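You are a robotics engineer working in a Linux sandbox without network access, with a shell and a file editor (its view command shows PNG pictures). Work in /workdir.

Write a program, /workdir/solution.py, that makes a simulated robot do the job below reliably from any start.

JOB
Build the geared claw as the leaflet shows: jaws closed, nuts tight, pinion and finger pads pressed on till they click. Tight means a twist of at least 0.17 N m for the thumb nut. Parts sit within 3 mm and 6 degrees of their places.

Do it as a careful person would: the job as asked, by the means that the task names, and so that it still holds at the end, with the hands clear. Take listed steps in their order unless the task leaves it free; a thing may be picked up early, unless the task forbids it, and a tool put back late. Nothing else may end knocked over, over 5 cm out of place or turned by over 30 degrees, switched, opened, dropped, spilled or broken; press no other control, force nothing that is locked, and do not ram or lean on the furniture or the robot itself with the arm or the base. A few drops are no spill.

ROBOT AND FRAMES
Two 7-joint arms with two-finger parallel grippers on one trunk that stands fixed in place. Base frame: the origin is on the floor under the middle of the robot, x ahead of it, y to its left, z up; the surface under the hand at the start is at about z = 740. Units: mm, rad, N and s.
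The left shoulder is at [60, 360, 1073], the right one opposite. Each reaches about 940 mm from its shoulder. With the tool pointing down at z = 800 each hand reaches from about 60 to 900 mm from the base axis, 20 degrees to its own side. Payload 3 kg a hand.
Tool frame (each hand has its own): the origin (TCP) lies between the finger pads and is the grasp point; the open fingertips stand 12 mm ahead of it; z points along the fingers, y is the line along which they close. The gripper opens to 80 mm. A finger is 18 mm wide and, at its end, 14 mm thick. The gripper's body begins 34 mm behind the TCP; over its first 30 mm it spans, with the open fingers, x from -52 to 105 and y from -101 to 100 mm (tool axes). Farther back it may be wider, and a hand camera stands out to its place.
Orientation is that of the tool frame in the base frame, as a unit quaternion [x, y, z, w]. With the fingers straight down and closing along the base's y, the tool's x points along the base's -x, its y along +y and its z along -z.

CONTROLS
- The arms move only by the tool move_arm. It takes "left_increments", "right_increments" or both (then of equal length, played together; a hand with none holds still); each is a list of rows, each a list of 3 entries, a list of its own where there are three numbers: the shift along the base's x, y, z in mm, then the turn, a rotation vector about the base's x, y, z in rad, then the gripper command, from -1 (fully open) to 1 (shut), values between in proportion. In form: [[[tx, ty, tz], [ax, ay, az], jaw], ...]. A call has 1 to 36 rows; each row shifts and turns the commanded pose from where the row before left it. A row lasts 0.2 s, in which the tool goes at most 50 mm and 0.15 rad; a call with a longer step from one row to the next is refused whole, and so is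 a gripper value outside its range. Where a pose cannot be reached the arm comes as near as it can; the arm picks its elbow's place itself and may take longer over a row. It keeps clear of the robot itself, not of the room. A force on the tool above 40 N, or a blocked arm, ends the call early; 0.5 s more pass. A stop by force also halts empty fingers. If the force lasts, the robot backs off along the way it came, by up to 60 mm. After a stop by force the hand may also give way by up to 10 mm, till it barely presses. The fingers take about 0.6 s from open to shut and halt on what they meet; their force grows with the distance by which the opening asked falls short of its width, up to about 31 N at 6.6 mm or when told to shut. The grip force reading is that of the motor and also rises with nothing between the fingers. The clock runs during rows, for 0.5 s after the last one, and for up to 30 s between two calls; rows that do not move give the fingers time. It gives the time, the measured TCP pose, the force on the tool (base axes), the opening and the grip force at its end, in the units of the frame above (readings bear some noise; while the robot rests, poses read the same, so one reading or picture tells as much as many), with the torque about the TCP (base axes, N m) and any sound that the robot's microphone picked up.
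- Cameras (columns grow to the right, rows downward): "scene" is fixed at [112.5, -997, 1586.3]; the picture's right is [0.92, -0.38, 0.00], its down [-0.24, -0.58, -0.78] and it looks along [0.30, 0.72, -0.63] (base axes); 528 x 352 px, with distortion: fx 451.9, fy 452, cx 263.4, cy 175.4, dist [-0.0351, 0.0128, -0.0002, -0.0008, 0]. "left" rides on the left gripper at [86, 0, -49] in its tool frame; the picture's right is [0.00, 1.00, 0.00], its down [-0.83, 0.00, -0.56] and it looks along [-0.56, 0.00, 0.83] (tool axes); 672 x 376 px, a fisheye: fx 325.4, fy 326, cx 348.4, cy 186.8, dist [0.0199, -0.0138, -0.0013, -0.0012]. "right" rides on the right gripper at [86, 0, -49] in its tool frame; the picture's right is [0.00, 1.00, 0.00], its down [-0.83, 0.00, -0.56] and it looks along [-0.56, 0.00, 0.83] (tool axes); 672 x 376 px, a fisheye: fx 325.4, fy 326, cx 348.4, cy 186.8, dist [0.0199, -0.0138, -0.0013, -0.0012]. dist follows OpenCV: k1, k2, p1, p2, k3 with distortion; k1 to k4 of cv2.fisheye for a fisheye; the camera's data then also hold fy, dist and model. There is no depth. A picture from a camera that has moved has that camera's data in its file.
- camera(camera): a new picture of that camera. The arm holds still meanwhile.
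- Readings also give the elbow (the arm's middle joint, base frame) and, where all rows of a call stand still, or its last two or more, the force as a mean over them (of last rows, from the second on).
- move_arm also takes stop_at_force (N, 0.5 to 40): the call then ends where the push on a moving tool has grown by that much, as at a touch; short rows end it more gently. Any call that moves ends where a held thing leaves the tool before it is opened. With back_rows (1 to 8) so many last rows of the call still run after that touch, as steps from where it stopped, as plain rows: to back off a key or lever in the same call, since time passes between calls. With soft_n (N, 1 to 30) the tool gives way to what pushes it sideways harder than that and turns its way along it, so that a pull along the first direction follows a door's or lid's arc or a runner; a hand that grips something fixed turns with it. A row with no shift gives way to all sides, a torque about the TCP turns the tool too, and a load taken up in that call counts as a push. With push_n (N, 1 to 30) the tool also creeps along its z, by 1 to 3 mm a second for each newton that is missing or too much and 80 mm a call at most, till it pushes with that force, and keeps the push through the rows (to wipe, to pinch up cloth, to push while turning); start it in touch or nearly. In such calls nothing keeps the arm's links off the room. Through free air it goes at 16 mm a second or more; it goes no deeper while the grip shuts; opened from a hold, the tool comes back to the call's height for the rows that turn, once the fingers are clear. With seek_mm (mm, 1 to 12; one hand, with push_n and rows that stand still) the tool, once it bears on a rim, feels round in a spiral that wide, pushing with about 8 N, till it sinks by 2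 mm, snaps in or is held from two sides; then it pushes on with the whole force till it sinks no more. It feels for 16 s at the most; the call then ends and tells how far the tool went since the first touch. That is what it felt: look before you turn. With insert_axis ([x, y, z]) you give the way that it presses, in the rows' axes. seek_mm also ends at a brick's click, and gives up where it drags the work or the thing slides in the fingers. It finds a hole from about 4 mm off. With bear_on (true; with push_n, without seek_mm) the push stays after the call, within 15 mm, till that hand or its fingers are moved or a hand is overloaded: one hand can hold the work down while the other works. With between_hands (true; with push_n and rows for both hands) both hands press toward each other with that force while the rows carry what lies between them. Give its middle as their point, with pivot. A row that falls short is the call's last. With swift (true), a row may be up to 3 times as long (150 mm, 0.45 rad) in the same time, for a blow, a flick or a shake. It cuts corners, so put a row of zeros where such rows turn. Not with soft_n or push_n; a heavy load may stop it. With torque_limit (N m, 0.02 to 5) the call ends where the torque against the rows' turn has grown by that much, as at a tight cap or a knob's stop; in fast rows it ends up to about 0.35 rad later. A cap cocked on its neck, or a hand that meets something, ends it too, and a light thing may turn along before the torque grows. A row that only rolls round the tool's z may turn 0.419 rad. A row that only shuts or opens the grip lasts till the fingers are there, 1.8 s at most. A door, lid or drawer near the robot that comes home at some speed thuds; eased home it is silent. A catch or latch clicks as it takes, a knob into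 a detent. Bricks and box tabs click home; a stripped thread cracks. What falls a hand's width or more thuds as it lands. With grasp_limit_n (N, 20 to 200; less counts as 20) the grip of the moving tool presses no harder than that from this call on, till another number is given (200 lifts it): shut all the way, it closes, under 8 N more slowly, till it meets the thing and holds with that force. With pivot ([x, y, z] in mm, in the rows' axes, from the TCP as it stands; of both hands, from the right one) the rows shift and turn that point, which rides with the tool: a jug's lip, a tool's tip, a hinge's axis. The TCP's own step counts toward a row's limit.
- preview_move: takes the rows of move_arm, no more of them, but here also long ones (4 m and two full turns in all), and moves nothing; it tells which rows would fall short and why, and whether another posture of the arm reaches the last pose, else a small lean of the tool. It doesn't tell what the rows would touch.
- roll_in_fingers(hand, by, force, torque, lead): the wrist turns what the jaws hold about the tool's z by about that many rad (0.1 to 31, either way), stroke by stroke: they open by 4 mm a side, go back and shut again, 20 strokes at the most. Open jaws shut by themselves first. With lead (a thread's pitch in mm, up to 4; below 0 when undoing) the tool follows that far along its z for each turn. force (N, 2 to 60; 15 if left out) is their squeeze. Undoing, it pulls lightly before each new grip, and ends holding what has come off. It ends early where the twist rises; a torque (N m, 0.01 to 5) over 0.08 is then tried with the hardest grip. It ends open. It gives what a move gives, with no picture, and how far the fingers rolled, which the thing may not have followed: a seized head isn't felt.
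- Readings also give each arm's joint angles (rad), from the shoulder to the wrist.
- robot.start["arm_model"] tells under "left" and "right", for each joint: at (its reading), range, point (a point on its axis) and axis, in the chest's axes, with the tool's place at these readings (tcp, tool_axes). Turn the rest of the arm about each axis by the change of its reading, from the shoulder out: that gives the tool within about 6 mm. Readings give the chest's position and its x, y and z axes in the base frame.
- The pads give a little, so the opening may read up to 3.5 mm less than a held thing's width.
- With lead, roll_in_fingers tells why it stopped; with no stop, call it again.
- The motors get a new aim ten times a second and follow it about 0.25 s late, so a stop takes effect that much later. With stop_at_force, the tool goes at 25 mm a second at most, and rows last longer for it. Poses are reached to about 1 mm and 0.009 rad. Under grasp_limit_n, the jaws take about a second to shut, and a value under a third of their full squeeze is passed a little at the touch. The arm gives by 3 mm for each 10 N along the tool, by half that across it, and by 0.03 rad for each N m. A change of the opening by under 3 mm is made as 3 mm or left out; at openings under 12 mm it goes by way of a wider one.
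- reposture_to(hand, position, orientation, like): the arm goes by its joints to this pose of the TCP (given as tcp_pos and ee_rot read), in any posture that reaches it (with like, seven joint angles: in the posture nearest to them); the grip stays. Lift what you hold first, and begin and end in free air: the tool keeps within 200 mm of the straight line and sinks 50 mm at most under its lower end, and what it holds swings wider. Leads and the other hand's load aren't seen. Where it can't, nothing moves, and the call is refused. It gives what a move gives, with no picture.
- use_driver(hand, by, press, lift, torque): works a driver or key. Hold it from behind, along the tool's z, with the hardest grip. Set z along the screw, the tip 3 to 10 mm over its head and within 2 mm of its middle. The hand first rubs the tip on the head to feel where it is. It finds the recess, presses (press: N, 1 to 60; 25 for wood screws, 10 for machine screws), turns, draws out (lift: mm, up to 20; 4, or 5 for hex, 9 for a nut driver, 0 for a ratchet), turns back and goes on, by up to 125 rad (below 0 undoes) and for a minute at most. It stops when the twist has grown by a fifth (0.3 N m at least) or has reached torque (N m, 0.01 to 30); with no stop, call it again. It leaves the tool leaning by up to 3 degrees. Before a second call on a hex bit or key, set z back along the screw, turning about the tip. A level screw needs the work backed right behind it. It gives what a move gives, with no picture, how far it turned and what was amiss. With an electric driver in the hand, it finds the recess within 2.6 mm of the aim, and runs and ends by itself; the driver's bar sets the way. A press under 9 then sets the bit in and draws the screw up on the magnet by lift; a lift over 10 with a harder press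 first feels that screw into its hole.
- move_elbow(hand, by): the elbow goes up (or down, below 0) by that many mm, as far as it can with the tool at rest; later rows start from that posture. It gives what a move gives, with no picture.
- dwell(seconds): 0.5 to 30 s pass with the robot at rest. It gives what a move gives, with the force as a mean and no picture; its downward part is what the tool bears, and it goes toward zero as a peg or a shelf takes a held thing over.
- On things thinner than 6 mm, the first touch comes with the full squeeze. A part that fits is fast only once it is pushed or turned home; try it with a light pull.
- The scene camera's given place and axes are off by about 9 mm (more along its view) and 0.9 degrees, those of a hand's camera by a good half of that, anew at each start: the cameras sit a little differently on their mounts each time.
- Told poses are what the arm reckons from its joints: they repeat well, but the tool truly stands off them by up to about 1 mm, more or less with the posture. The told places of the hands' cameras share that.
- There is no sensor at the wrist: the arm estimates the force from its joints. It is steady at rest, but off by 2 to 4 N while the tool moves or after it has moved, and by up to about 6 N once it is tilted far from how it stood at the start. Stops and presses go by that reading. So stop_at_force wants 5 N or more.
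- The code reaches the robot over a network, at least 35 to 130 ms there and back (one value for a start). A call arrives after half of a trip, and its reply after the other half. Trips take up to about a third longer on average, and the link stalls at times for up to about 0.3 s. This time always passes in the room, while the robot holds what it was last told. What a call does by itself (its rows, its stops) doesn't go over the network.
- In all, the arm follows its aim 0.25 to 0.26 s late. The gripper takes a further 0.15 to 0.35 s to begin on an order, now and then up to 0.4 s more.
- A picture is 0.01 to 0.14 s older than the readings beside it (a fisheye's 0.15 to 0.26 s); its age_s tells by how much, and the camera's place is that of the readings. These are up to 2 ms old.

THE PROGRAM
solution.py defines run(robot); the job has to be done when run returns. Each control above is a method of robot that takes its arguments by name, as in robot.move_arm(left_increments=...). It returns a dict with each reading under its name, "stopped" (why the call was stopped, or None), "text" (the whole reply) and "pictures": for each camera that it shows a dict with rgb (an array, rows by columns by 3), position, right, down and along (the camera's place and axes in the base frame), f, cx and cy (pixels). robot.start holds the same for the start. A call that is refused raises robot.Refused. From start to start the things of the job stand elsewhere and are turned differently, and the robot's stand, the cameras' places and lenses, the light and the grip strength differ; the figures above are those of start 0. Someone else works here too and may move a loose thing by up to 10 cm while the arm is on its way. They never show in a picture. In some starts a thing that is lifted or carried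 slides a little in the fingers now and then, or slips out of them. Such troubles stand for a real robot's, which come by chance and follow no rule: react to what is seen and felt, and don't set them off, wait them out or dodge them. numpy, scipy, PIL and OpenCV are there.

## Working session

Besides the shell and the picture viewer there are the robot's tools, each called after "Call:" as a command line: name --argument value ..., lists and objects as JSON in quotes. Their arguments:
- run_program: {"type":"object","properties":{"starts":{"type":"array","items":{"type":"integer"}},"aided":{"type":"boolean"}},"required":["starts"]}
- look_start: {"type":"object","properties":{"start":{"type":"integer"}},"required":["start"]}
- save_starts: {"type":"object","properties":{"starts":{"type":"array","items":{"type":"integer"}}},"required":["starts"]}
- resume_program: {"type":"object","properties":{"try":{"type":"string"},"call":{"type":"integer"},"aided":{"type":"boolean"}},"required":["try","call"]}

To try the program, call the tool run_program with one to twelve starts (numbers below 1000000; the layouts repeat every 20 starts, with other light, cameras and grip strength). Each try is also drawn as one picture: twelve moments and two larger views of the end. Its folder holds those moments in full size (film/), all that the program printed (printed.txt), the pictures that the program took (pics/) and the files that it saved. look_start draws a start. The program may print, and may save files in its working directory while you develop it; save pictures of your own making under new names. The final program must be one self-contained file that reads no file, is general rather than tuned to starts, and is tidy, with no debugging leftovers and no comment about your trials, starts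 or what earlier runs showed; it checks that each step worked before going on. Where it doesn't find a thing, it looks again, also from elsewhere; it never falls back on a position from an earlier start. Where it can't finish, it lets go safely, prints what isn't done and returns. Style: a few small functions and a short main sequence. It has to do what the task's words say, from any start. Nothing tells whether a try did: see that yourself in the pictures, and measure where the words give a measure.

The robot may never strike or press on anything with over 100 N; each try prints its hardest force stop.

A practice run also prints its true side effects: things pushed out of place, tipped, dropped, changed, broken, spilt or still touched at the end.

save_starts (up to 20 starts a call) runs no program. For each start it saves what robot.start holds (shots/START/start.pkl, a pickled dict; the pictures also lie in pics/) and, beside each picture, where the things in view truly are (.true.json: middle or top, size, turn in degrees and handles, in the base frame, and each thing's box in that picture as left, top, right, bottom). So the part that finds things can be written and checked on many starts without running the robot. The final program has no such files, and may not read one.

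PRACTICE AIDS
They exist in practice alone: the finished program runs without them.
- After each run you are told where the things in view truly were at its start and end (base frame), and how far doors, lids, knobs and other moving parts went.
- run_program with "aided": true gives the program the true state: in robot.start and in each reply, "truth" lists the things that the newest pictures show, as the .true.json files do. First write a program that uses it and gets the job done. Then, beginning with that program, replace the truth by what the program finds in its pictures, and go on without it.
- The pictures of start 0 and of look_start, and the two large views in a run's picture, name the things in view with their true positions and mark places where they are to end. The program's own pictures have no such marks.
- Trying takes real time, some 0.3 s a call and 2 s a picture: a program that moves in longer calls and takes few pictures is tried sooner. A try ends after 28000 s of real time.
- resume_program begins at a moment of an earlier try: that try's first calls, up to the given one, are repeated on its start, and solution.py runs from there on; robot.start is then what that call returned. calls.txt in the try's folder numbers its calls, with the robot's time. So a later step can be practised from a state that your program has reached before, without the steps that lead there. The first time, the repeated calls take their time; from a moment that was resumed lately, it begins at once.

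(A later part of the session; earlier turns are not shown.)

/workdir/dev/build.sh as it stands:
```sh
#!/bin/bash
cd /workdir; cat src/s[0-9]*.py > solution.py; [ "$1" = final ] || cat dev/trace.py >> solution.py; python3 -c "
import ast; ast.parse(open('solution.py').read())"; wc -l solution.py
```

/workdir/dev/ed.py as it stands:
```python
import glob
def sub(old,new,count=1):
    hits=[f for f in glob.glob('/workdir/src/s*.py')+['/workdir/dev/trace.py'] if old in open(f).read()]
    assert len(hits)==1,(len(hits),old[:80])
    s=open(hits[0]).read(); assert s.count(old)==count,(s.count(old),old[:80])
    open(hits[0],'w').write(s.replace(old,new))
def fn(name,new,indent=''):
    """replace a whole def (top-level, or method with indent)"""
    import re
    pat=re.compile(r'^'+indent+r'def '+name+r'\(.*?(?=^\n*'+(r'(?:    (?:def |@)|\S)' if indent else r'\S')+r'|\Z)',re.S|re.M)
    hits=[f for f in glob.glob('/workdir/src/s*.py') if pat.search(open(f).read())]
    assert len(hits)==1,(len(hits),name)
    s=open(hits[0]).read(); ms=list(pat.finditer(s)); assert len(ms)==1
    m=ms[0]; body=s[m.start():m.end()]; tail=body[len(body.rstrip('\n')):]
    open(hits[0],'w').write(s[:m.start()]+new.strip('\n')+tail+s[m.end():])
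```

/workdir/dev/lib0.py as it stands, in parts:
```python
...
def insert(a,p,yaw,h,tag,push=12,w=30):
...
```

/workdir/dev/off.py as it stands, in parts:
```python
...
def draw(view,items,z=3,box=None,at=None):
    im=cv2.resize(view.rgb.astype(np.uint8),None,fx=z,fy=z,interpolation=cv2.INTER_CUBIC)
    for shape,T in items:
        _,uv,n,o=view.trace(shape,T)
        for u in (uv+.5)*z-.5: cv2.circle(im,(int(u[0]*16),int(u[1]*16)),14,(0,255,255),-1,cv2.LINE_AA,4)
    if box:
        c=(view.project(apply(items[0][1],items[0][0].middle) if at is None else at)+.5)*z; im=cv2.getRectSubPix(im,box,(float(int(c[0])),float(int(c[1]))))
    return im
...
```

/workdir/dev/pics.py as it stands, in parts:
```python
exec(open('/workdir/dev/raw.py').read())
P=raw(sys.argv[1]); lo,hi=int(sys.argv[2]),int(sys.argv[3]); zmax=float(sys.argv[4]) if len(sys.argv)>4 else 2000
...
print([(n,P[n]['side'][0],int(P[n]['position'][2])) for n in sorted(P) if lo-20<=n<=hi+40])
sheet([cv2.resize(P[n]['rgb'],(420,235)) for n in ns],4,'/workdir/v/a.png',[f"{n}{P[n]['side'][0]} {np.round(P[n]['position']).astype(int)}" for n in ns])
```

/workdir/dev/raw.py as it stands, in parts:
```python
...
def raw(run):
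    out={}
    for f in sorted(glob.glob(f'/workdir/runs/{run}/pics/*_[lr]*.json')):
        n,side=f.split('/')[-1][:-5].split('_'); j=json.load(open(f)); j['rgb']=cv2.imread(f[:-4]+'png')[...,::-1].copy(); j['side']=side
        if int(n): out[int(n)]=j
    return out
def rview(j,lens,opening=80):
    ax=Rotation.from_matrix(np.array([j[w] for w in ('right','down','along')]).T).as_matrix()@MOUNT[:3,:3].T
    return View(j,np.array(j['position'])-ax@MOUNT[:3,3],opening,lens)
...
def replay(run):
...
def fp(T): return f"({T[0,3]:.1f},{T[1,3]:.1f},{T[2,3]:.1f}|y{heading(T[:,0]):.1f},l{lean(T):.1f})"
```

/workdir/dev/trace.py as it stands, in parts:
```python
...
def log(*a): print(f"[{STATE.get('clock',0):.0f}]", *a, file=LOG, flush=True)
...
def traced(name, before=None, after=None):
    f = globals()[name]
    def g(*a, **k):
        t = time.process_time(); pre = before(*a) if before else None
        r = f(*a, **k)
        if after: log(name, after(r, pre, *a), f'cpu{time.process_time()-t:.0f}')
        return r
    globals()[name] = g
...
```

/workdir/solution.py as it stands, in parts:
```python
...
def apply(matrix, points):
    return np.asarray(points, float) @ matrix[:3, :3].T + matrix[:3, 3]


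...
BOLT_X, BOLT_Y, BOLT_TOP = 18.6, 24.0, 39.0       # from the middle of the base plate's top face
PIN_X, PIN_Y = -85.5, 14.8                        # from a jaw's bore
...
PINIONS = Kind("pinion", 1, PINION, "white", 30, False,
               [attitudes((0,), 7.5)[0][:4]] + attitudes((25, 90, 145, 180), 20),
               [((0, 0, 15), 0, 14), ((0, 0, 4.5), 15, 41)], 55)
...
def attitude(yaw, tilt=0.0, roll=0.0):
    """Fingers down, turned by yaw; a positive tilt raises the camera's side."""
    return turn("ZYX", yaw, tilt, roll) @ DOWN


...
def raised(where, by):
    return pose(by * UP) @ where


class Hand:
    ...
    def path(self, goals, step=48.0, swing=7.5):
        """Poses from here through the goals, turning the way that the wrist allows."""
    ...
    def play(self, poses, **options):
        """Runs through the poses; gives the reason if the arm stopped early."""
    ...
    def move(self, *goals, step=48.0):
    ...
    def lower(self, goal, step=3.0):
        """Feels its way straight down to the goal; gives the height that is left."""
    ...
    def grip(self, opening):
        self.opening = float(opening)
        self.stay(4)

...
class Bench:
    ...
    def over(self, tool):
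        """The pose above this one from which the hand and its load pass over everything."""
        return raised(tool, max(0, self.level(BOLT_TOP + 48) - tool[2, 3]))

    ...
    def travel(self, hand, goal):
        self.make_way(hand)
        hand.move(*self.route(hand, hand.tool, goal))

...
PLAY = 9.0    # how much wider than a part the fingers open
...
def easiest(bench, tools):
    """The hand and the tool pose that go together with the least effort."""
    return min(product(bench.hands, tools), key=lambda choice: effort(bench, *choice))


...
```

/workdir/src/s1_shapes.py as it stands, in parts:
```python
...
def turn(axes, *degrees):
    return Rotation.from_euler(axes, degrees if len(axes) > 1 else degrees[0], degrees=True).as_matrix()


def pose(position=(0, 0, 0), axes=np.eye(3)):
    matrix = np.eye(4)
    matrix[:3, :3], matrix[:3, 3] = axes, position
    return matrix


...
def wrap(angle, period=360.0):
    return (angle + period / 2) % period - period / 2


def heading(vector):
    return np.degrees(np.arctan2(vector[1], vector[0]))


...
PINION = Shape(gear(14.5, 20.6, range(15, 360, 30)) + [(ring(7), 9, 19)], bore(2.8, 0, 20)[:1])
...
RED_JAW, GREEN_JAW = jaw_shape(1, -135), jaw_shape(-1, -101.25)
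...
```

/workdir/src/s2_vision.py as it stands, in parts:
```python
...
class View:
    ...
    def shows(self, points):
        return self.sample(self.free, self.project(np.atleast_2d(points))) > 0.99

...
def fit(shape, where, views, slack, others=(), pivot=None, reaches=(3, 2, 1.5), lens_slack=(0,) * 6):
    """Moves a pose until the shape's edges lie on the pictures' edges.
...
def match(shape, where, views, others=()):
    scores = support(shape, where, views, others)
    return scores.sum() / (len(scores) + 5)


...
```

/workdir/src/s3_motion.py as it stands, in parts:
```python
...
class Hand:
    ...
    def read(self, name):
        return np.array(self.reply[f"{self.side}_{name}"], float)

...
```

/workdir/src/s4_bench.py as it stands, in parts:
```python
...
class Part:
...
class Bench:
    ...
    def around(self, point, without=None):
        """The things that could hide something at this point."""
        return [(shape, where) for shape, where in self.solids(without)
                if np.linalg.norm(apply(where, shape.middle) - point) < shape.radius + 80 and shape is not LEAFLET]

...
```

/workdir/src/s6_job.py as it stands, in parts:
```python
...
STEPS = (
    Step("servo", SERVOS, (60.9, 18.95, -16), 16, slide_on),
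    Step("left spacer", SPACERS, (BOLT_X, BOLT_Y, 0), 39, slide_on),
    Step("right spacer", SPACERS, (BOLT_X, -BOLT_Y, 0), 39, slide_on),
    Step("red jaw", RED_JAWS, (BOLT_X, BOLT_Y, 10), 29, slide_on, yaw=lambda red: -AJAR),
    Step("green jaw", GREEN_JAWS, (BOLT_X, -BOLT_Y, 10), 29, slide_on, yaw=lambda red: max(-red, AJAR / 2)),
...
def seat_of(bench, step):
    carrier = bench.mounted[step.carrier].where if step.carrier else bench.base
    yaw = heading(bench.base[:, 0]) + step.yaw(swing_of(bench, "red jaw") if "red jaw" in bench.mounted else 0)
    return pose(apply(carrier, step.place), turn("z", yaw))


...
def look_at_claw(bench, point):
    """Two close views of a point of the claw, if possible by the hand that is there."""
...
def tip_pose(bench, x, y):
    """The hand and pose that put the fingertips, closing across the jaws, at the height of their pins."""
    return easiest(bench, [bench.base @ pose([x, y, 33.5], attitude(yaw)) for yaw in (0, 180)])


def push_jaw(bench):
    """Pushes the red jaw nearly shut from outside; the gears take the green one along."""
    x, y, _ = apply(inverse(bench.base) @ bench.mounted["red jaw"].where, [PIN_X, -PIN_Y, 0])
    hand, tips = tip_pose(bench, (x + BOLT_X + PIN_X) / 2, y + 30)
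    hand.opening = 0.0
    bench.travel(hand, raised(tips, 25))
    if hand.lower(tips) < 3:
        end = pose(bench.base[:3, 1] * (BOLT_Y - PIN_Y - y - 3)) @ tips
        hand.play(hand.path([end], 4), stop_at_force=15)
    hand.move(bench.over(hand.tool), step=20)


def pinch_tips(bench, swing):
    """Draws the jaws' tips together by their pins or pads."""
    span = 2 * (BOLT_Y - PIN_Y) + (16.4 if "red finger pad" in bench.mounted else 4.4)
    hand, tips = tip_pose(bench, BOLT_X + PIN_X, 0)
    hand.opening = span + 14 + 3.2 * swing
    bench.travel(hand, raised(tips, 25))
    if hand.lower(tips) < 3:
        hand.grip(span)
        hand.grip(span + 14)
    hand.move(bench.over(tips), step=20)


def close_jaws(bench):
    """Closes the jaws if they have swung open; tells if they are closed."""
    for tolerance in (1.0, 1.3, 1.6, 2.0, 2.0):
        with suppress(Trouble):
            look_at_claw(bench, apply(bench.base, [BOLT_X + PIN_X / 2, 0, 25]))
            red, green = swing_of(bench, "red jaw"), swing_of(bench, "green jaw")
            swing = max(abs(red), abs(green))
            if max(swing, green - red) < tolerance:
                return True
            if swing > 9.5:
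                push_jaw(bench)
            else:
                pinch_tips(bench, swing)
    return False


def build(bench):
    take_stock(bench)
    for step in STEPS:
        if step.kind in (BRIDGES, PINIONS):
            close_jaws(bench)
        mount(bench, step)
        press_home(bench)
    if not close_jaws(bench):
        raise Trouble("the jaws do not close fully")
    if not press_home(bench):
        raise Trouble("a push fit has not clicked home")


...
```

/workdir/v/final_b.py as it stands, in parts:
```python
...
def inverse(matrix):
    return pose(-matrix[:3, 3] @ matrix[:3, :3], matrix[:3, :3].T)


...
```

View /workdir/v/end036.png

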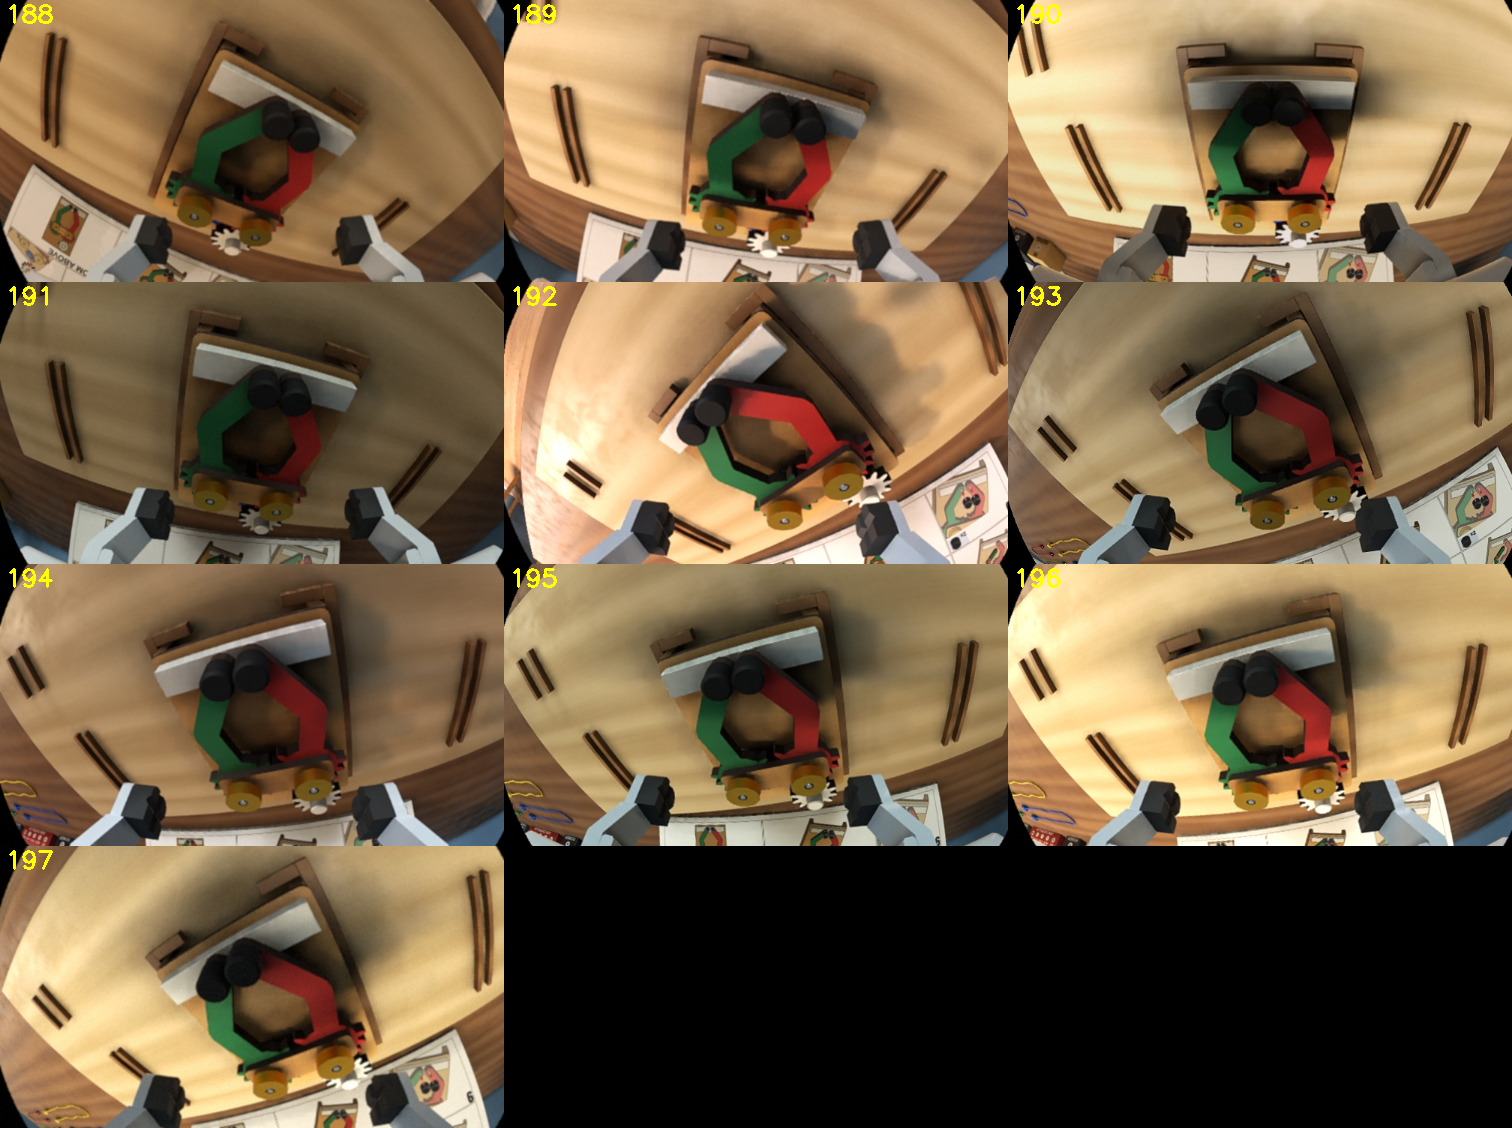

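```bash
cd /workdir && cat dev/raw.py; ls runs/036_start189/pics/*.png | tail -32 | xargs -n1 basename | tr '\n' ' '; tail -50 runs/036_start189/calls.txt | awk '{printf "%s:%s ", $1, $4}'
```

```text
exec(open('/workdir/dev/off.py').read())
import json
def raw(run):
    out={}
    for f in sorted(glob.glob(f'/workdir/runs/{run}/pics/*_[lr]*.json')):
        n,side=f.split('/')[-1][:-5].split('_'); j=json.load(open(f)); j['rgb']=cv2.imread(f[:-4]+'png')[...,::-1].copy(); j['side']=side
        if int(n): out[int(n)]=j
    return out
def rview(j,lens,opening=80):
    ax=Rotation.from_matrix(np.array([j[w] for w in ('right','down','along')]).T).as_matrix()@MOUNT[:3,:3].T
    return View(j,np.array(j['position'])-ax@MOUNT[:3,3],opening,lens)
class R: start={}
def replay(run):
    P=raw(run); b=Bench(R); H={h.side:h for h in b.hands}; ns=sorted(P)
    it=iter(ns)
    class B: pass
    for h in b.hands: h.move=lambda *a,**k:None
    b.park=lambda h:None
    for h in b.hands: h.look=lambda h=h: rview(P[next(it)],h.lens)
    find_base(b); rest=list(it); groups=[]
    k=0
    while P[rest[k]]['side']=='right': k+=1
    globals()['look_from']=lambda bench,hand,stands:[rview(P[n],hand.lens) for n in (rest[:k] if hand.side=='right' else rest[k:k+9]) if P[n]['side']==hand.side]
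    views=[v for h in b.hands for v in calibrate(b,h)]
    find_leaflet(b,views)
    return b,P,H,views
def fp(T): return f"({T[0,3]:.1f},{T[1,3]:.1f},{T[2,3]:.1f}|y{heading(T[:,0]):.1f},l{lean(T):.1f})"
436_left.png 438_left.png 440_left.png 443_left.png 446_left.png 452_left.png 462_right.png 464_right.png 466_right.png 468_right.png 470_right.png 473_left.png 478_left.png 480_left.png 482_left.png 484_left.png 487_right.png 489_right.png 492_right.png 498_right.png 507_right.png 509_right.png 512_left.png 515_left.png 519_right.png 525_right.png 533_right.png 535_right.png 537_right.png 539_right.png 546_right.png 548_right.png 444:move_arm 445:move_arm 446:move_arm 447:move_arm 448:move_arm 449:move_arm 450:move_arm 451:move_arm 452:camera 453:move_arm 454:camera 455:move_arm 456:move_arm 457:camera 458:move_arm 459:camera 460:move_arm 461:preview_move 462:move_arm 463:camera 464:move_arm 465:move_arm 466:move_arm 467:move_arm 468:move_arm 469:camera 470:move_arm 471:move_arm 472:move_arm 473:move_arm 474:move_arm 475:move_arm 476:move_arm 477:camera 478:move_arm 479:camera 480:move_arm 481:camera 482:move_arm 483:camera 484:move_arm 485:move_arm 486:move_arm 487:move_arm 488:move_arm 489:move_arm 490:camera 491:move_arm 492:camera 493:move_arm 
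```

```bash
cd /workdir && cat > /tmp/p.py <<'E'
exec(open('/workdir/dev/raw.py').read())
b,P,H,views=replay('036_start189')
print(fp(b.base)); ims=[]; labs=[]
for step in STEPS[:8]:
    p=Part(step.kind,seat_of(b,step)); 
    if 'jaw' in step.name: p.where=pose(p.where[:3,3],b.base[:3,:3])
    b.parts.append(p); b.mounted[step.name]=p
for n in sorted(P):
    if n<405: continue
    v=rview(P[n],H[P[n]['side']].lens); seat=seat_of(b,STEPS[8])
    if not v.shows(seat[:3,3])[0] or np.linalg.norm(v.eye-seat[:3,3])>260: continue
    o=b.around(seat[:3,3]); s0=pose(seat[:3,3],b.base[:3,:3])
    best=max((fit(PINION,s0@pose(axes=turn('z',a)),[v],(1,1,.3,0,0,3),o) for a in range(-15,15,5)),key=lambda w:match(PINION,w,[v],o))
    red=b.mounted['red jaw']; o2=b.around(red.middle,red)
    rw=max((red.where@pose(axes=turn('z',a)) for a in np.arange(-20,6,.5)),key=lambda w:match(RED_JAW,w,[v],o2))
    print(n,'pinion %.1f m%.2f'%(wrap(heading((inverse(b.base)@best)[:,0]),30),match(PINION,best,[v],o)),'red %.1f m%.2f'%(heading((inverse(b.base)@rw)[:,0]),match(RED_JAW,rw,[v],o2)))
    if match(PINION,best,[v],o)>0.3: ims.append(draw(v,[],4,(400,320),at=seat[:3,3]+[-8,0,9])); labs.append(str(n))
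sheet(ims[:12],4,'/workdir/v/a.png',labs[:12])
E
python3 /tmp/p.py
```

```text
(470.0,30.6,778.0|y0.1,l0.0)
406 pinion 1.2 m0.02 red 2.0 m0.55
408 pinion -3.9 m0.06 red 2.0 m0.48
425 pinion -5.9 m-0.01 red 1.5 m0.44
436 pinion 7.1 m0.63 red -4.5 m0.26
438 pinion 7.4 m0.57 red -2.0 m0.24
440 pinion 7.2 m0.57 red -4.0 m0.23
443 pinion 7.0 m0.55 red -4.0 m0.46
446 pinion 6.0 m0.04 red -3.0 m0.12
452 pinion 7.5 m0.65 red -4.0 m0.34
462 pinion 7.0 m0.52 red -2.5 m0.45
473 pinion 7.4 m0.58 red -4.0 m0.48
478 pinion 7.3 m0.48 red -4.5 m0.34
498 pinion 6.4 m0.66 red -3.0 m0.43
507 pinion 8.6 m0.28 red -3.0 m0.34
512 pinion 7.5 m0.64 red -3.5 m0.44
515 pinion 7.1 m0.59 red -3.0 m0.31
525 pinion 7.0 m0.54 red -4.0 m0.21
533 pinion 13.7 m0.23 red -3.0 m0.38
537 pinion 5.1 m0.43 red -3.5 m0.33
539 pinion 13.2 m0.31 red -3.5 m0.35
546 pinion 8.8 m0.30 red 0.5 m0.29
548 pinion 12.2 m0.27 red 1.0 m0.30
```

View /workdir/v/a.png

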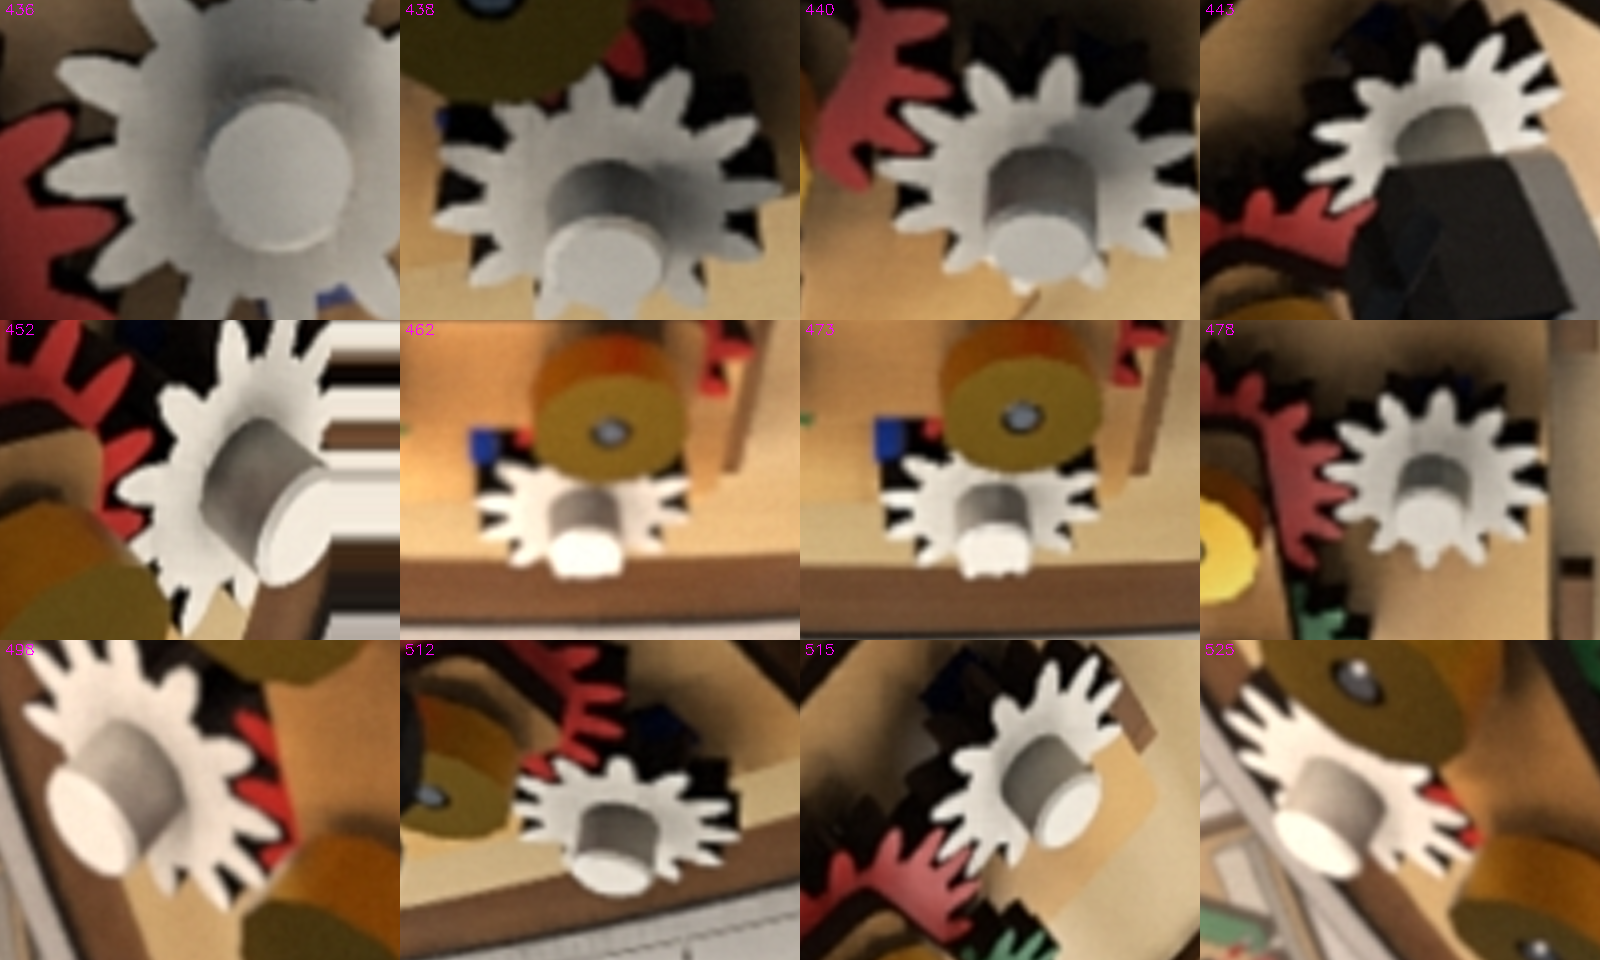

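```bash
cd /workdir && cp solution.py dev/final_036.py && mkdir -p dev/src_036 && cp src/*.py dev/src_036/ && cat > /tmp/e.py <<'E'
import sys; sys.path.insert(0,'/workdir/dev')
from ed import *
fn('push_jaw','''def push_jaw(bench, radius):
    """Pushes the red jaw nearly shut from outside; the gears take the green one along."""
    x, y, _ = apply(inverse(bench.base) @ bench.mounted["red jaw"].where, [PIN_X, -PIN_Y, 0])
    hand, tips = tip_pose(bench, (x + BOLT_X + PIN_X) / 2, y + radius + 22)
    hand.opening = 0.0
    bench.travel(hand, raised(tips, 25))
    if hand.lower(tips) < 3:
        end = pose(bench.base[:3, 1] * (BOLT_Y - PIN_Y - y - 4.5)) @ tips
        hand.play(hand.path([end], 4), stop_at_force=15)
    hand.move(bench.over(hand.tool), step=20)
''')
sub('''def pinch_tips(bench, swing):''','''def pinch_tips(bench, radius, swing):''')
sub('''    span = 2 * (BOLT_Y - PIN_Y) + (16.4 if "red finger pad" in bench.mounted else 4.4)
''','''    span = 2 * (BOLT_Y - PIN_Y + radius)
''')
sub('''    for tolerance in (1.0, 1.3, 1.6, 2.0, 2.0):''','''    radius = 8.2 if "red finger pad" in bench.mounted else 2.2    # of the pads, or of the bare pins
    for tolerance in (1.0, 1.3, 1.6, 2.0, 2.0):''')
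sub('''                push_jaw(bench)
''','''                push_jaw(bench, radius)
''')
sub('''                pinch_tips(bench, swing)
    return False
''','''                pinch_tips(bench, radius, swing)
    return False


def twist_pinion(bench, where, degrees):
    """Turns the pinion on its shaft by the hub."""
    hand, tips = tip_pose(bench, *(inverse(bench.base) @ where)[:2, 3])
    hand.opening = 14 + PLAY
    bench.travel(hand, raised(tips, 25))
    if hand.lower(tips) < 2:
        hand.grip(12)
        hand.play(hand.path([hand.tool @ pose(axes=turn("z", -degrees))], swing=1.5), torque_limit=0.5)
        hand.grip(14 + PLAY)
    hand.move(bench.over(hand.tool), step=20)


def centre_pinion(bench):
    """Brings the pinion to the middle of the play that its teeth have in those of the closed jaw."""
    part = bench.mounted["pinion"]
    for _ in range(3):
        with suppress(Trouble):
            views, others = look_at_claw(bench, part.middle), bench.around(part.middle, part)
            ways = (fit(PINION, part.where @ pose(axes=turn("z", yaw)), views, (1, 1, 0.5, 0, 0, 3), others)
                    for yaw in range(-15, 15, 5))
            where = max(ways, key=lambda way: match(PINION, way, views, others))
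            off = wrap(heading((inverse(bench.base) @ where)[:, 0]), PINIONS.period)
            if abs(off) < 3:
                return
            twist_pinion(bench, where, -off)
''')
sub('''    if not close_jaws(bench):
        raise''','''    if close_jaws(bench):
        centre_pinion(bench)
    if not close_jaws(bench):
        raise''')
E
python3 /tmp/e.py && sed -n '/^def tip_pose/,/^def run/p' src/s6_job.py
cat > dev/inject4.py <<'E'


# ======== development: practise closing jaws that stand wide open ========
DICE = np.random.default_rng(os.getpid() + int(time.time()))
_close = close_jaws
def close_jaws(bench):
    STATE['closings'] = STATE.get('closings', 0) + 1
    if STATE['closings'] in (2, 3):
        look_at_claw(bench, apply(bench.base, [BOLT_X + PIN_X / 2, 0, 25]))
        red = bench.mounted['red jaw'].where; wide = DICE.uniform(14, 35); width = 17 if 'red finger pad' in bench.mounted else 4.8
        hand, tips = easiest(bench, [red @ pose([PIN_X, -PIN_Y, 23.5], attitude(yaw)) for yaw in (90, -90)])
        hand.opening = width + 9; bench.travel(hand, raised(tips, 25)); hand.lower(tips); hand.grip(width - 1)
        hand.move(*[red @ pose(axes=turn('z', -a)) @ inverse(red) @ tips for a in np.linspace(0, wide, 9)[1:]], step=5)
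        hand.grip(width + 9); hand.move(bench.over(hand.tool)); log('OPENED', wide)
    return _close(bench)
traced('twist_pinion', None, lambda r, p, b, w, d: f"{d:.1f}")
traced('centre_pinion', lambda b: log('CENTRE'), lambda r, p, b: 'done')
E
dev/build.sh; cat dev/inject4.py >> solution.py
```

```text
def tip_pose(bench, x, y):
    """The hand and pose that put the fingertips, closing across the jaws, at the height of their pins."""
    return easiest(bench, [bench.base @ pose([x, y, 33.5], attitude(yaw)) for yaw in (0, 180)])


def push_jaw(bench, radius):
    """Pushes the red jaw nearly shut from outside; the gears take the green one along."""
    x, y, _ = apply(inverse(bench.base) @ bench.mounted["red jaw"].where, [PIN_X, -PIN_Y, 0])
    hand, tips = tip_pose(bench, (x + BOLT_X + PIN_X) / 2, y + radius + 22)
    hand.opening = 0.0
    bench.travel(hand, raised(tips, 25))
    if hand.lower(tips) < 3:
        end = pose(bench.base[:3, 1] * (BOLT_Y - PIN_Y - y - 4.5)) @ tips
        hand.play(hand.path([end], 4), stop_at_force=15)
    hand.move(bench.over(hand.tool), step=20)


def pinch_tips(bench, radius, swing):
    """Draws the jaws' tips together by their pins or pads."""
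    span = 2 * (BOLT_Y - PIN_Y + radius)
    hand, tips = tip_pose(bench, BOLT_X + PIN_X, 0)
    hand.opening = span + 14 + 3.2 * swing
    bench.travel(hand, raised(tips, 25))
    if hand.lower(tips) < 3:
        hand.grip(span)
        hand.grip(span + 14)
    hand.move(bench.over(tips), step=20)


def close_jaws(bench):
    """Closes the jaws if they have swung open; tells if they are closed."""
    radius = 8.2 if "red finger pad" in bench.mounted else 2.2    # of the pads, or of the bare pins
    for tolerance in (1.0, 1.3, 1.6, 2.0, 2.0):
        with suppress(Trouble):
            look_at_claw(bench, apply(bench.base, [BOLT_X + PIN_X / 2, 0, 25]))
            red, green = swing_of(bench, "red jaw"), swing_of(bench, "green jaw")
            swing = max(abs(red), abs(green))
            if max(swing, green - red) < tolerance:
                return True
            if swing > 9.5:
                push_jaw(bench, radius)
            else:
                pinch_tips(bench, radius, swing)
    return False


def twist_pinion(bench, where, degrees):
    """Turns the pinion on its shaft by the hub."""
    hand, tips = tip_pose(bench, *(inverse(bench.base) @ where)[:2, 3])
    hand.opening = 14 + PLAY
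    bench.travel(hand, raised(tips, 25))
    if hand.lower(tips) < 2:
        hand.grip(12)
        hand.play(hand.path([hand.tool @ pose(axes=turn("z", -degrees))], swing=1.5), torque_limit=0.5)
        hand.grip(14 + PLAY)
    hand.move(bench.over(hand.tool), step=20)


def centre_pinion(bench):
    """Brings the pinion to the middle of the play that its teeth have in those of the closed jaw."""
    part = bench.mounted["pinion"]
    for _ in range(3):
        with suppress(Trouble):
            views, others = look_at_claw(bench, part.middle), bench.around(part.middle, part)
            ways = (fit(PINION, part.where @ pose(axes=turn("z", yaw)), views, (1, 1, 0.5, 0, 0, 3), others)
                    for yaw in range(-15, 15, 5))
            where = max(ways, key=lambda way: match(PINION, way, views, others))
            off = wrap(heading((inverse(bench.base) @ where)[:, 0]), PINIONS.period)
            if abs(off) < 3:
                return
            twist_pinion(bench, where, -off)


def build(bench):
    take_stock(bench)
    for step in STEPS:
        if step.kind in (BRIDGES, PINIONS):
            close_jaws(bench)
        mount(bench, step)
        press_home(bench)
    if close_jaws(bench):
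        centre_pinion(bench)
    if not close_jaws(bench):
        raise Trouble("the jaws do not close fully")
    if not press_home(bench):
        raise Trouble("a push fit has not clicked home")


def run(robot):
1732 solution.py
```

Call:
run_program --starts '[198,199,201,203,204]'

```text
start 198: the program ran to its end; ended at 1642 s after 497 calls; force stops 0; side effects: none; picture: runs/037_start198/film.png
truly, at the start (base frame, mm): micro servo middle [536.0, 155.0, 770.0], turned -157.0 degrees; bridge plate middle [405.0, -190.0, 765.0], turned -90.0 degrees; red jaw middle [546.0, 220.0, 771.0], turned -90.0 degrees; nylon spacer middle [624.0, 275.0, 759.0], turned 126.0 degrees; green jaw middle [546.0, -160.0, 771.0], turned -90.0 degrees; nylon spacer middle [402.0, 150.0, 759.0], turned 154.0 degrees; white pinion middle [590.0, -80.0, 764.0], turned -90.0 degrees; thumb nut middle [321.0, 162.0, 751.0], turned 64.0 degrees; finger pad middle [488.0, 141.0, 761.0], turned 164.0 degrees; thumb nut middle [339.0, -234.0, 760.0], turned -20.0 degrees; finger pad middle [631.0, 96.0, 761.0], turned -3.0 degrees; geared claw leaflet middle [829.0, 44.0, 873.0], turned -78.0 degrees; claw base middle [520.0, 30.0, 786.0], turned -90.0 degrees; purple t-shirt middle [968.0, -300.0, 1085.0], its own corners (two of the hem, then the upper outer ends) [[1019.0, -311.0, 1052.0], [1013.0, -274.0, 1051.0], [941.0, -241.0, 1051.0], [974.0, -412.0, 1057.0]], the middle of its top edge [919.0, -313.0, 1051.0], 17% lying open; claw project board middle [490.0, 30.0, 751.0], turned -90.0 degrees
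truly, at the end (base frame, mm): micro servo middle [582.0, 49.0, 781.0], turned -90.0 degrees; bridge plate middle [540.0, 29.0, 801.0], turned -89.0 degrees; red jaw middle [506.0, 53.0, 798.0], turned -91.0 degrees; green jaw middle [505.0, 5.0, 798.0], turned -90.0 degrees; white pinion middle [584.0, 57.0, 800.0], turned -134.0 degrees; thumb nut middle [540.0, 53.0, 811.0], turned -45.0 degrees; finger pad middle [453.0, 39.0, 805.0], turned 162.0 degrees; thumb nut middle [540.0, 5.0, 811.0], turned 13.0 degrees; finger pad middle [453.0, 20.0, 805.0], turned -94.0 degrees
Not finished: the jaws do not close fully. Not fitted: nothing.

start 199: the program ran to its end; ended at 1090 s after 289 calls; force stops 0; side effects: gc jaw0 is still touched; picture: runs/037_start199/film.png
truly, at the start (base frame, mm): micro servo middle [509.0, 79.0, 770.0], turned -153.0 degrees; bridge plate middle [355.0, -240.0, 765.0], turned -90.0 degrees; red jaw middle [496.0, 170.0, 771.0], turned -90.0 degrees; nylon spacer middle [265.0, 192.0, 745.0], turned 1.0 degrees; green jaw middle [496.0, -210.0, 771.0], turned -90.0 degrees; nylon spacer middle [334.0, 240.0, 759.0], turned -12.0 degrees; white pinion middle [497.0, -111.0, 764.0], turned -89.0 degrees; thumb nut middle [266.0, 38.0, 752.0], turned -104.0 degrees; finger pad middle [582.0, 110.0, 761.0], turned -63.0 degrees; thumb nut middle [289.0, -109.0, 760.0], turned 129.0 degrees; finger pad middle [450.0, 115.0, 761.0], turned 131.0 degrees; geared claw leaflet middle [755.0, -64.0, 873.0], turned -80.0 degrees; claw base middle [470.0, -20.0, 786.0], turned -90.0 degrees; claw project board middle [440.0, -20.0, 751.0], turned -90.0 degrees; purple t-shirt middle [918.0, -350.0, 1085.0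], its own corners (two of the hem, then the upper outer ends) [[969.0, -361.0, 1052.0], [963.0, -324.0, 1051.0], [891.0, -291.0, 1051.0], [924.0, -461.0, 1057.0]], the middle of its top edge [870.0, -363.0, 1051.0], 17% lying open
truly, at the end (base frame, mm): bridge plate middle [433.0, 528.0, 1235.0], turned 9.0 degrees; red jaw middle [412.0, 491.0, 1235.0], turned 4.0 degrees; green jaw middle [463.0, 499.0, 1231.0], turned 11.0 degrees; white pinion middle [497.0, -111.0, 764.0], turned -89.0 degrees; thumb nut middle [410.0, 525.0, 1246.0], turned -82.0 degrees; finger pad middle [582.0, 110.0, 761.0], turned -63.0 degrees; thumb nut middle [457.0, 532.0, 1243.0], turned -128.0 degrees; finger pad middle [450.0, 115.0, 761.0], turned 131.0 degrees; claw base middle [435.0, 509.0, 1220.0], turned 9.0 degrees
Not finished: the left hand was stopped: stopped in row 3 (left hand): the held thing left the tool; the commanded pose is now the measured one. Not fitted: pinion, red finger pad, green finger pad.

start 201: the program ran to its end; ended at 973 s after 251 calls; force stops 0; side effects: gc jaw0 is still touched; picture: runs/037_start201/film.png
truly, at the start (base frame, mm): micro servo middle [675.0, 138.0, 770.0], turned -19.0 degrees; bridge plate middle [455.0, -190.0, 765.0], turned -90.0 degrees; red jaw middle [596.0, 220.0, 771.0], turned -90.0 degrees; nylon spacer middle [512.0, 256.0, 759.0], turned 175.0 degrees; green jaw middle [596.0, -160.0, 771.0], turned -90.0 degrees; nylon spacer middle [381.0, -23.0, 759.0], turned 0.0 degrees; white pinion middle [444.0, 62.0, 764.0], turned 36.0 degrees; thumb nut middle [690.0, -155.0, 760.0], turned -144.0 degrees; finger pad middle [545.0, 166.0, 761.0], turned 108.0 degrees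; thumb nut middle [698.0, -107.0, 760.0], turned 29.0 degrees; finger pad middle [499.0, 134.0, 761.0], turned -2.0 degrees; claw base middle [570.0, 30.0, 786.0], turned -90.0 degrees; claw project board middle [540.0, 30.0, 751.0], turned -90.0 degrees; geared claw leaflet middle [869.0, 63.0, 873.0], turned -87.0 degrees
truly, at the end (base frame, mm): micro servo middle [407.0, 566.0, 1211.0], turned 7.0 degrees; bridge plate middle [432.0, 526.0, 1234.0], turned 7.0 degrees; red jaw middle [411.0, 490.0, 1234.0], turned 4.0 degrees; green jaw middle [461.0, 496.0, 1230.0], turned 8.0 degrees; white pinion middle [444.0, 62.0, 764.0], turned 36.0 degrees; thumb nut middle [457.0, 530.0, 1242.0], turned -44.0 degrees; finger pad middle [545.0, 166.0, 761.0], turned 107.0 degrees; thumb nut middle [409.0, 524.0, 1245.0], turned 102.0 degrees; finger pad middle [499.0, 134.0, 761.0], turned -2.0 degrees; claw base middle [434.0, 508.0, 1219.0], turned 7.0 degrees
Not finished: the left hand was stopped: stopped in row 3 (left hand): the held thing left the tool; the commanded pose is now the measured one. Not fitted: pinion, red finger pad, green finger pad.

start 203: the program ran to its end; ended at 1716 s after 483 calls; force stops 0; side effects: none; picture: runs/037_start203/film.png
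truly, at the start (base frame, mm): micro servo middle [781.0, 12.0, 770.0], turned 90.0 degrees; bridge plate middle [555.0, -240.0, 765.0], turned -90.0 degrees; red jaw middle [696.0, 170.0, 771.0], turned -90.0 degrees; nylon spacer middle [457.0, -9.0, 745.0], turned 39.0 degrees; green jaw middle [696.0, -210.0, 771.0], turned -90.0 degrees; nylon spacer middle [554.0, 320.0, 745.0], turned 172.0 degrees; white pinion middle [740.0, -130.0, 764.0], turned -90.0 degrees; thumb nut middle [466.0, -146.0, 752.0], turned -94.0 degrees; finger pad middle [660.0, 95.0, 761.0], turned 90.0 degrees; thumb nut middle [470.0, -207.0, 750.0], turned -96.0 degrees; finger pad middle [696.0, 101.0, 761.0], turned -167.0 degrees; claw base middle [670.0, -20.0, 786.0], turned -90.0 degrees; claw project board middle [640.0, -20.0, 751.0], turned -90.0 degrees; geared claw leaflet middle [930.0, -74.0, 873.0], turned -90.0 degrees
truly, at the end (base frame, mm): bridge plate middle [689.0, -18.0, 801.0], turned -90.0 degrees; red jaw middle [656.0, 5.0, 798.0], turned -89.0 degrees; green jaw middle [656.0, -43.0, 798.0], turned -90.0 degrees; white pinion middle [732.0, 5.0, 798.0], turned -89.0 degrees; thumb nut middle [690.0, 5.0, 811.0], turned 148.0 degrees; finger pad middle [603.0, -11.0, 805.0], turned 90.0 degrees; thumb nut middle [690.0, -43.0, 811.0], turned -16.0 degrees; finger pad middle [604.0, -28.0, 805.0], turned -136.0 degrees
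The claw is built.

start 204: the program ran to its end; ended at 1863 s after 537 calls; force stops 0; side effects: none; picture: runs/037_start204/film.png
truly, at the start (base frame, mm): micro servo middle [584.0, -42.0, 770.0], turned 92.0 degrees; bridge plate middle [355.0, -240.0, 765.0], turned -90.0 degrees; red jaw middle [496.0, 170.0, 771.0], turned -90.0 degrees; nylon spacer middle [598.0, 168.0, 759.0], turned -162.0 degrees; green jaw middle [496.0, -210.0, 771.0], turned -90.0 degrees; nylon spacer middle [390.0, 173.0, 759.0], turned -134.0 degrees; white pinion middle [334.0, 13.0, 764.0], turned -147.0 degrees; thumb nut middle [397.0, -192.0, 760.0], turned 3.0 degrees; finger pad middle [507.0, 81.0, 761.0], turned -49.0 degrees; thumb nut middle [246.0, 166.0, 746.0], turned 131.0 degrees; finger pad middle [402.0, 120.0, 761.0], turned 29.0 degrees; orange t-shirt middle [912.0, 401.0, 1085.0], its own corners (two of the hem, then the upper outer ends) [[885.0, 443.0, 1051.0], [922.0, 404.0, 1051.0], [888.0, 292.0, 1051.0], [878.0, 370.0, 1051.0]], the middle of its top edge [897.0, 379.0, 1120.0], 16% lying open; geared claw leaflet middle [767.0, -52.0, 873.0], turned -96.0 degrees; purple t-shirt middle [918.0, -350.0, 1085.0], its own corners (two of the hem, then the upper outer ends) [[969.0, -361.0, 1052.0], [963.0, -324.0, 1051.0], [891.0, -291.0, 1051.0], [924.0, -461.0, 1057.0]], the middle of its top edge [870.0, -363.0, 1051.0], 17% lying open; claw base middle [470.0, -20.0, 786.0], turned -90.0 degrees; claw project board middle [440.0, -20.0, 751.0], turned -90.0 degrees
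truly, at the end (base frame, mm): micro servo middle [532.0, -1.0, 780.0], turned -90.0 degrees; bridge plate middle [489.0, -20.0, 801.0], turned -90.0 degrees; red jaw middle [455.0, 3.0, 798.0], turned -91.0 degrees; green jaw middle [455.0, -44.0, 798.0], turned -90.0 degrees; white pinion middle [533.0, 7.0, 800.0], turned -166.0 degrees; thumb nut middle [489.0, 3.0, 811.0], turned 47.0 degrees; finger pad middle [403.0, -29.0, 805.0], turned -58.0 degrees; thumb nut middle [489.0, -45.0, 811.0], turned -178.0 degrees; finger pad middle [403.0, -11.0, 805.0], turned 27.0 degrees
green finger pad: the finger pad has moved
The claw is built.
```

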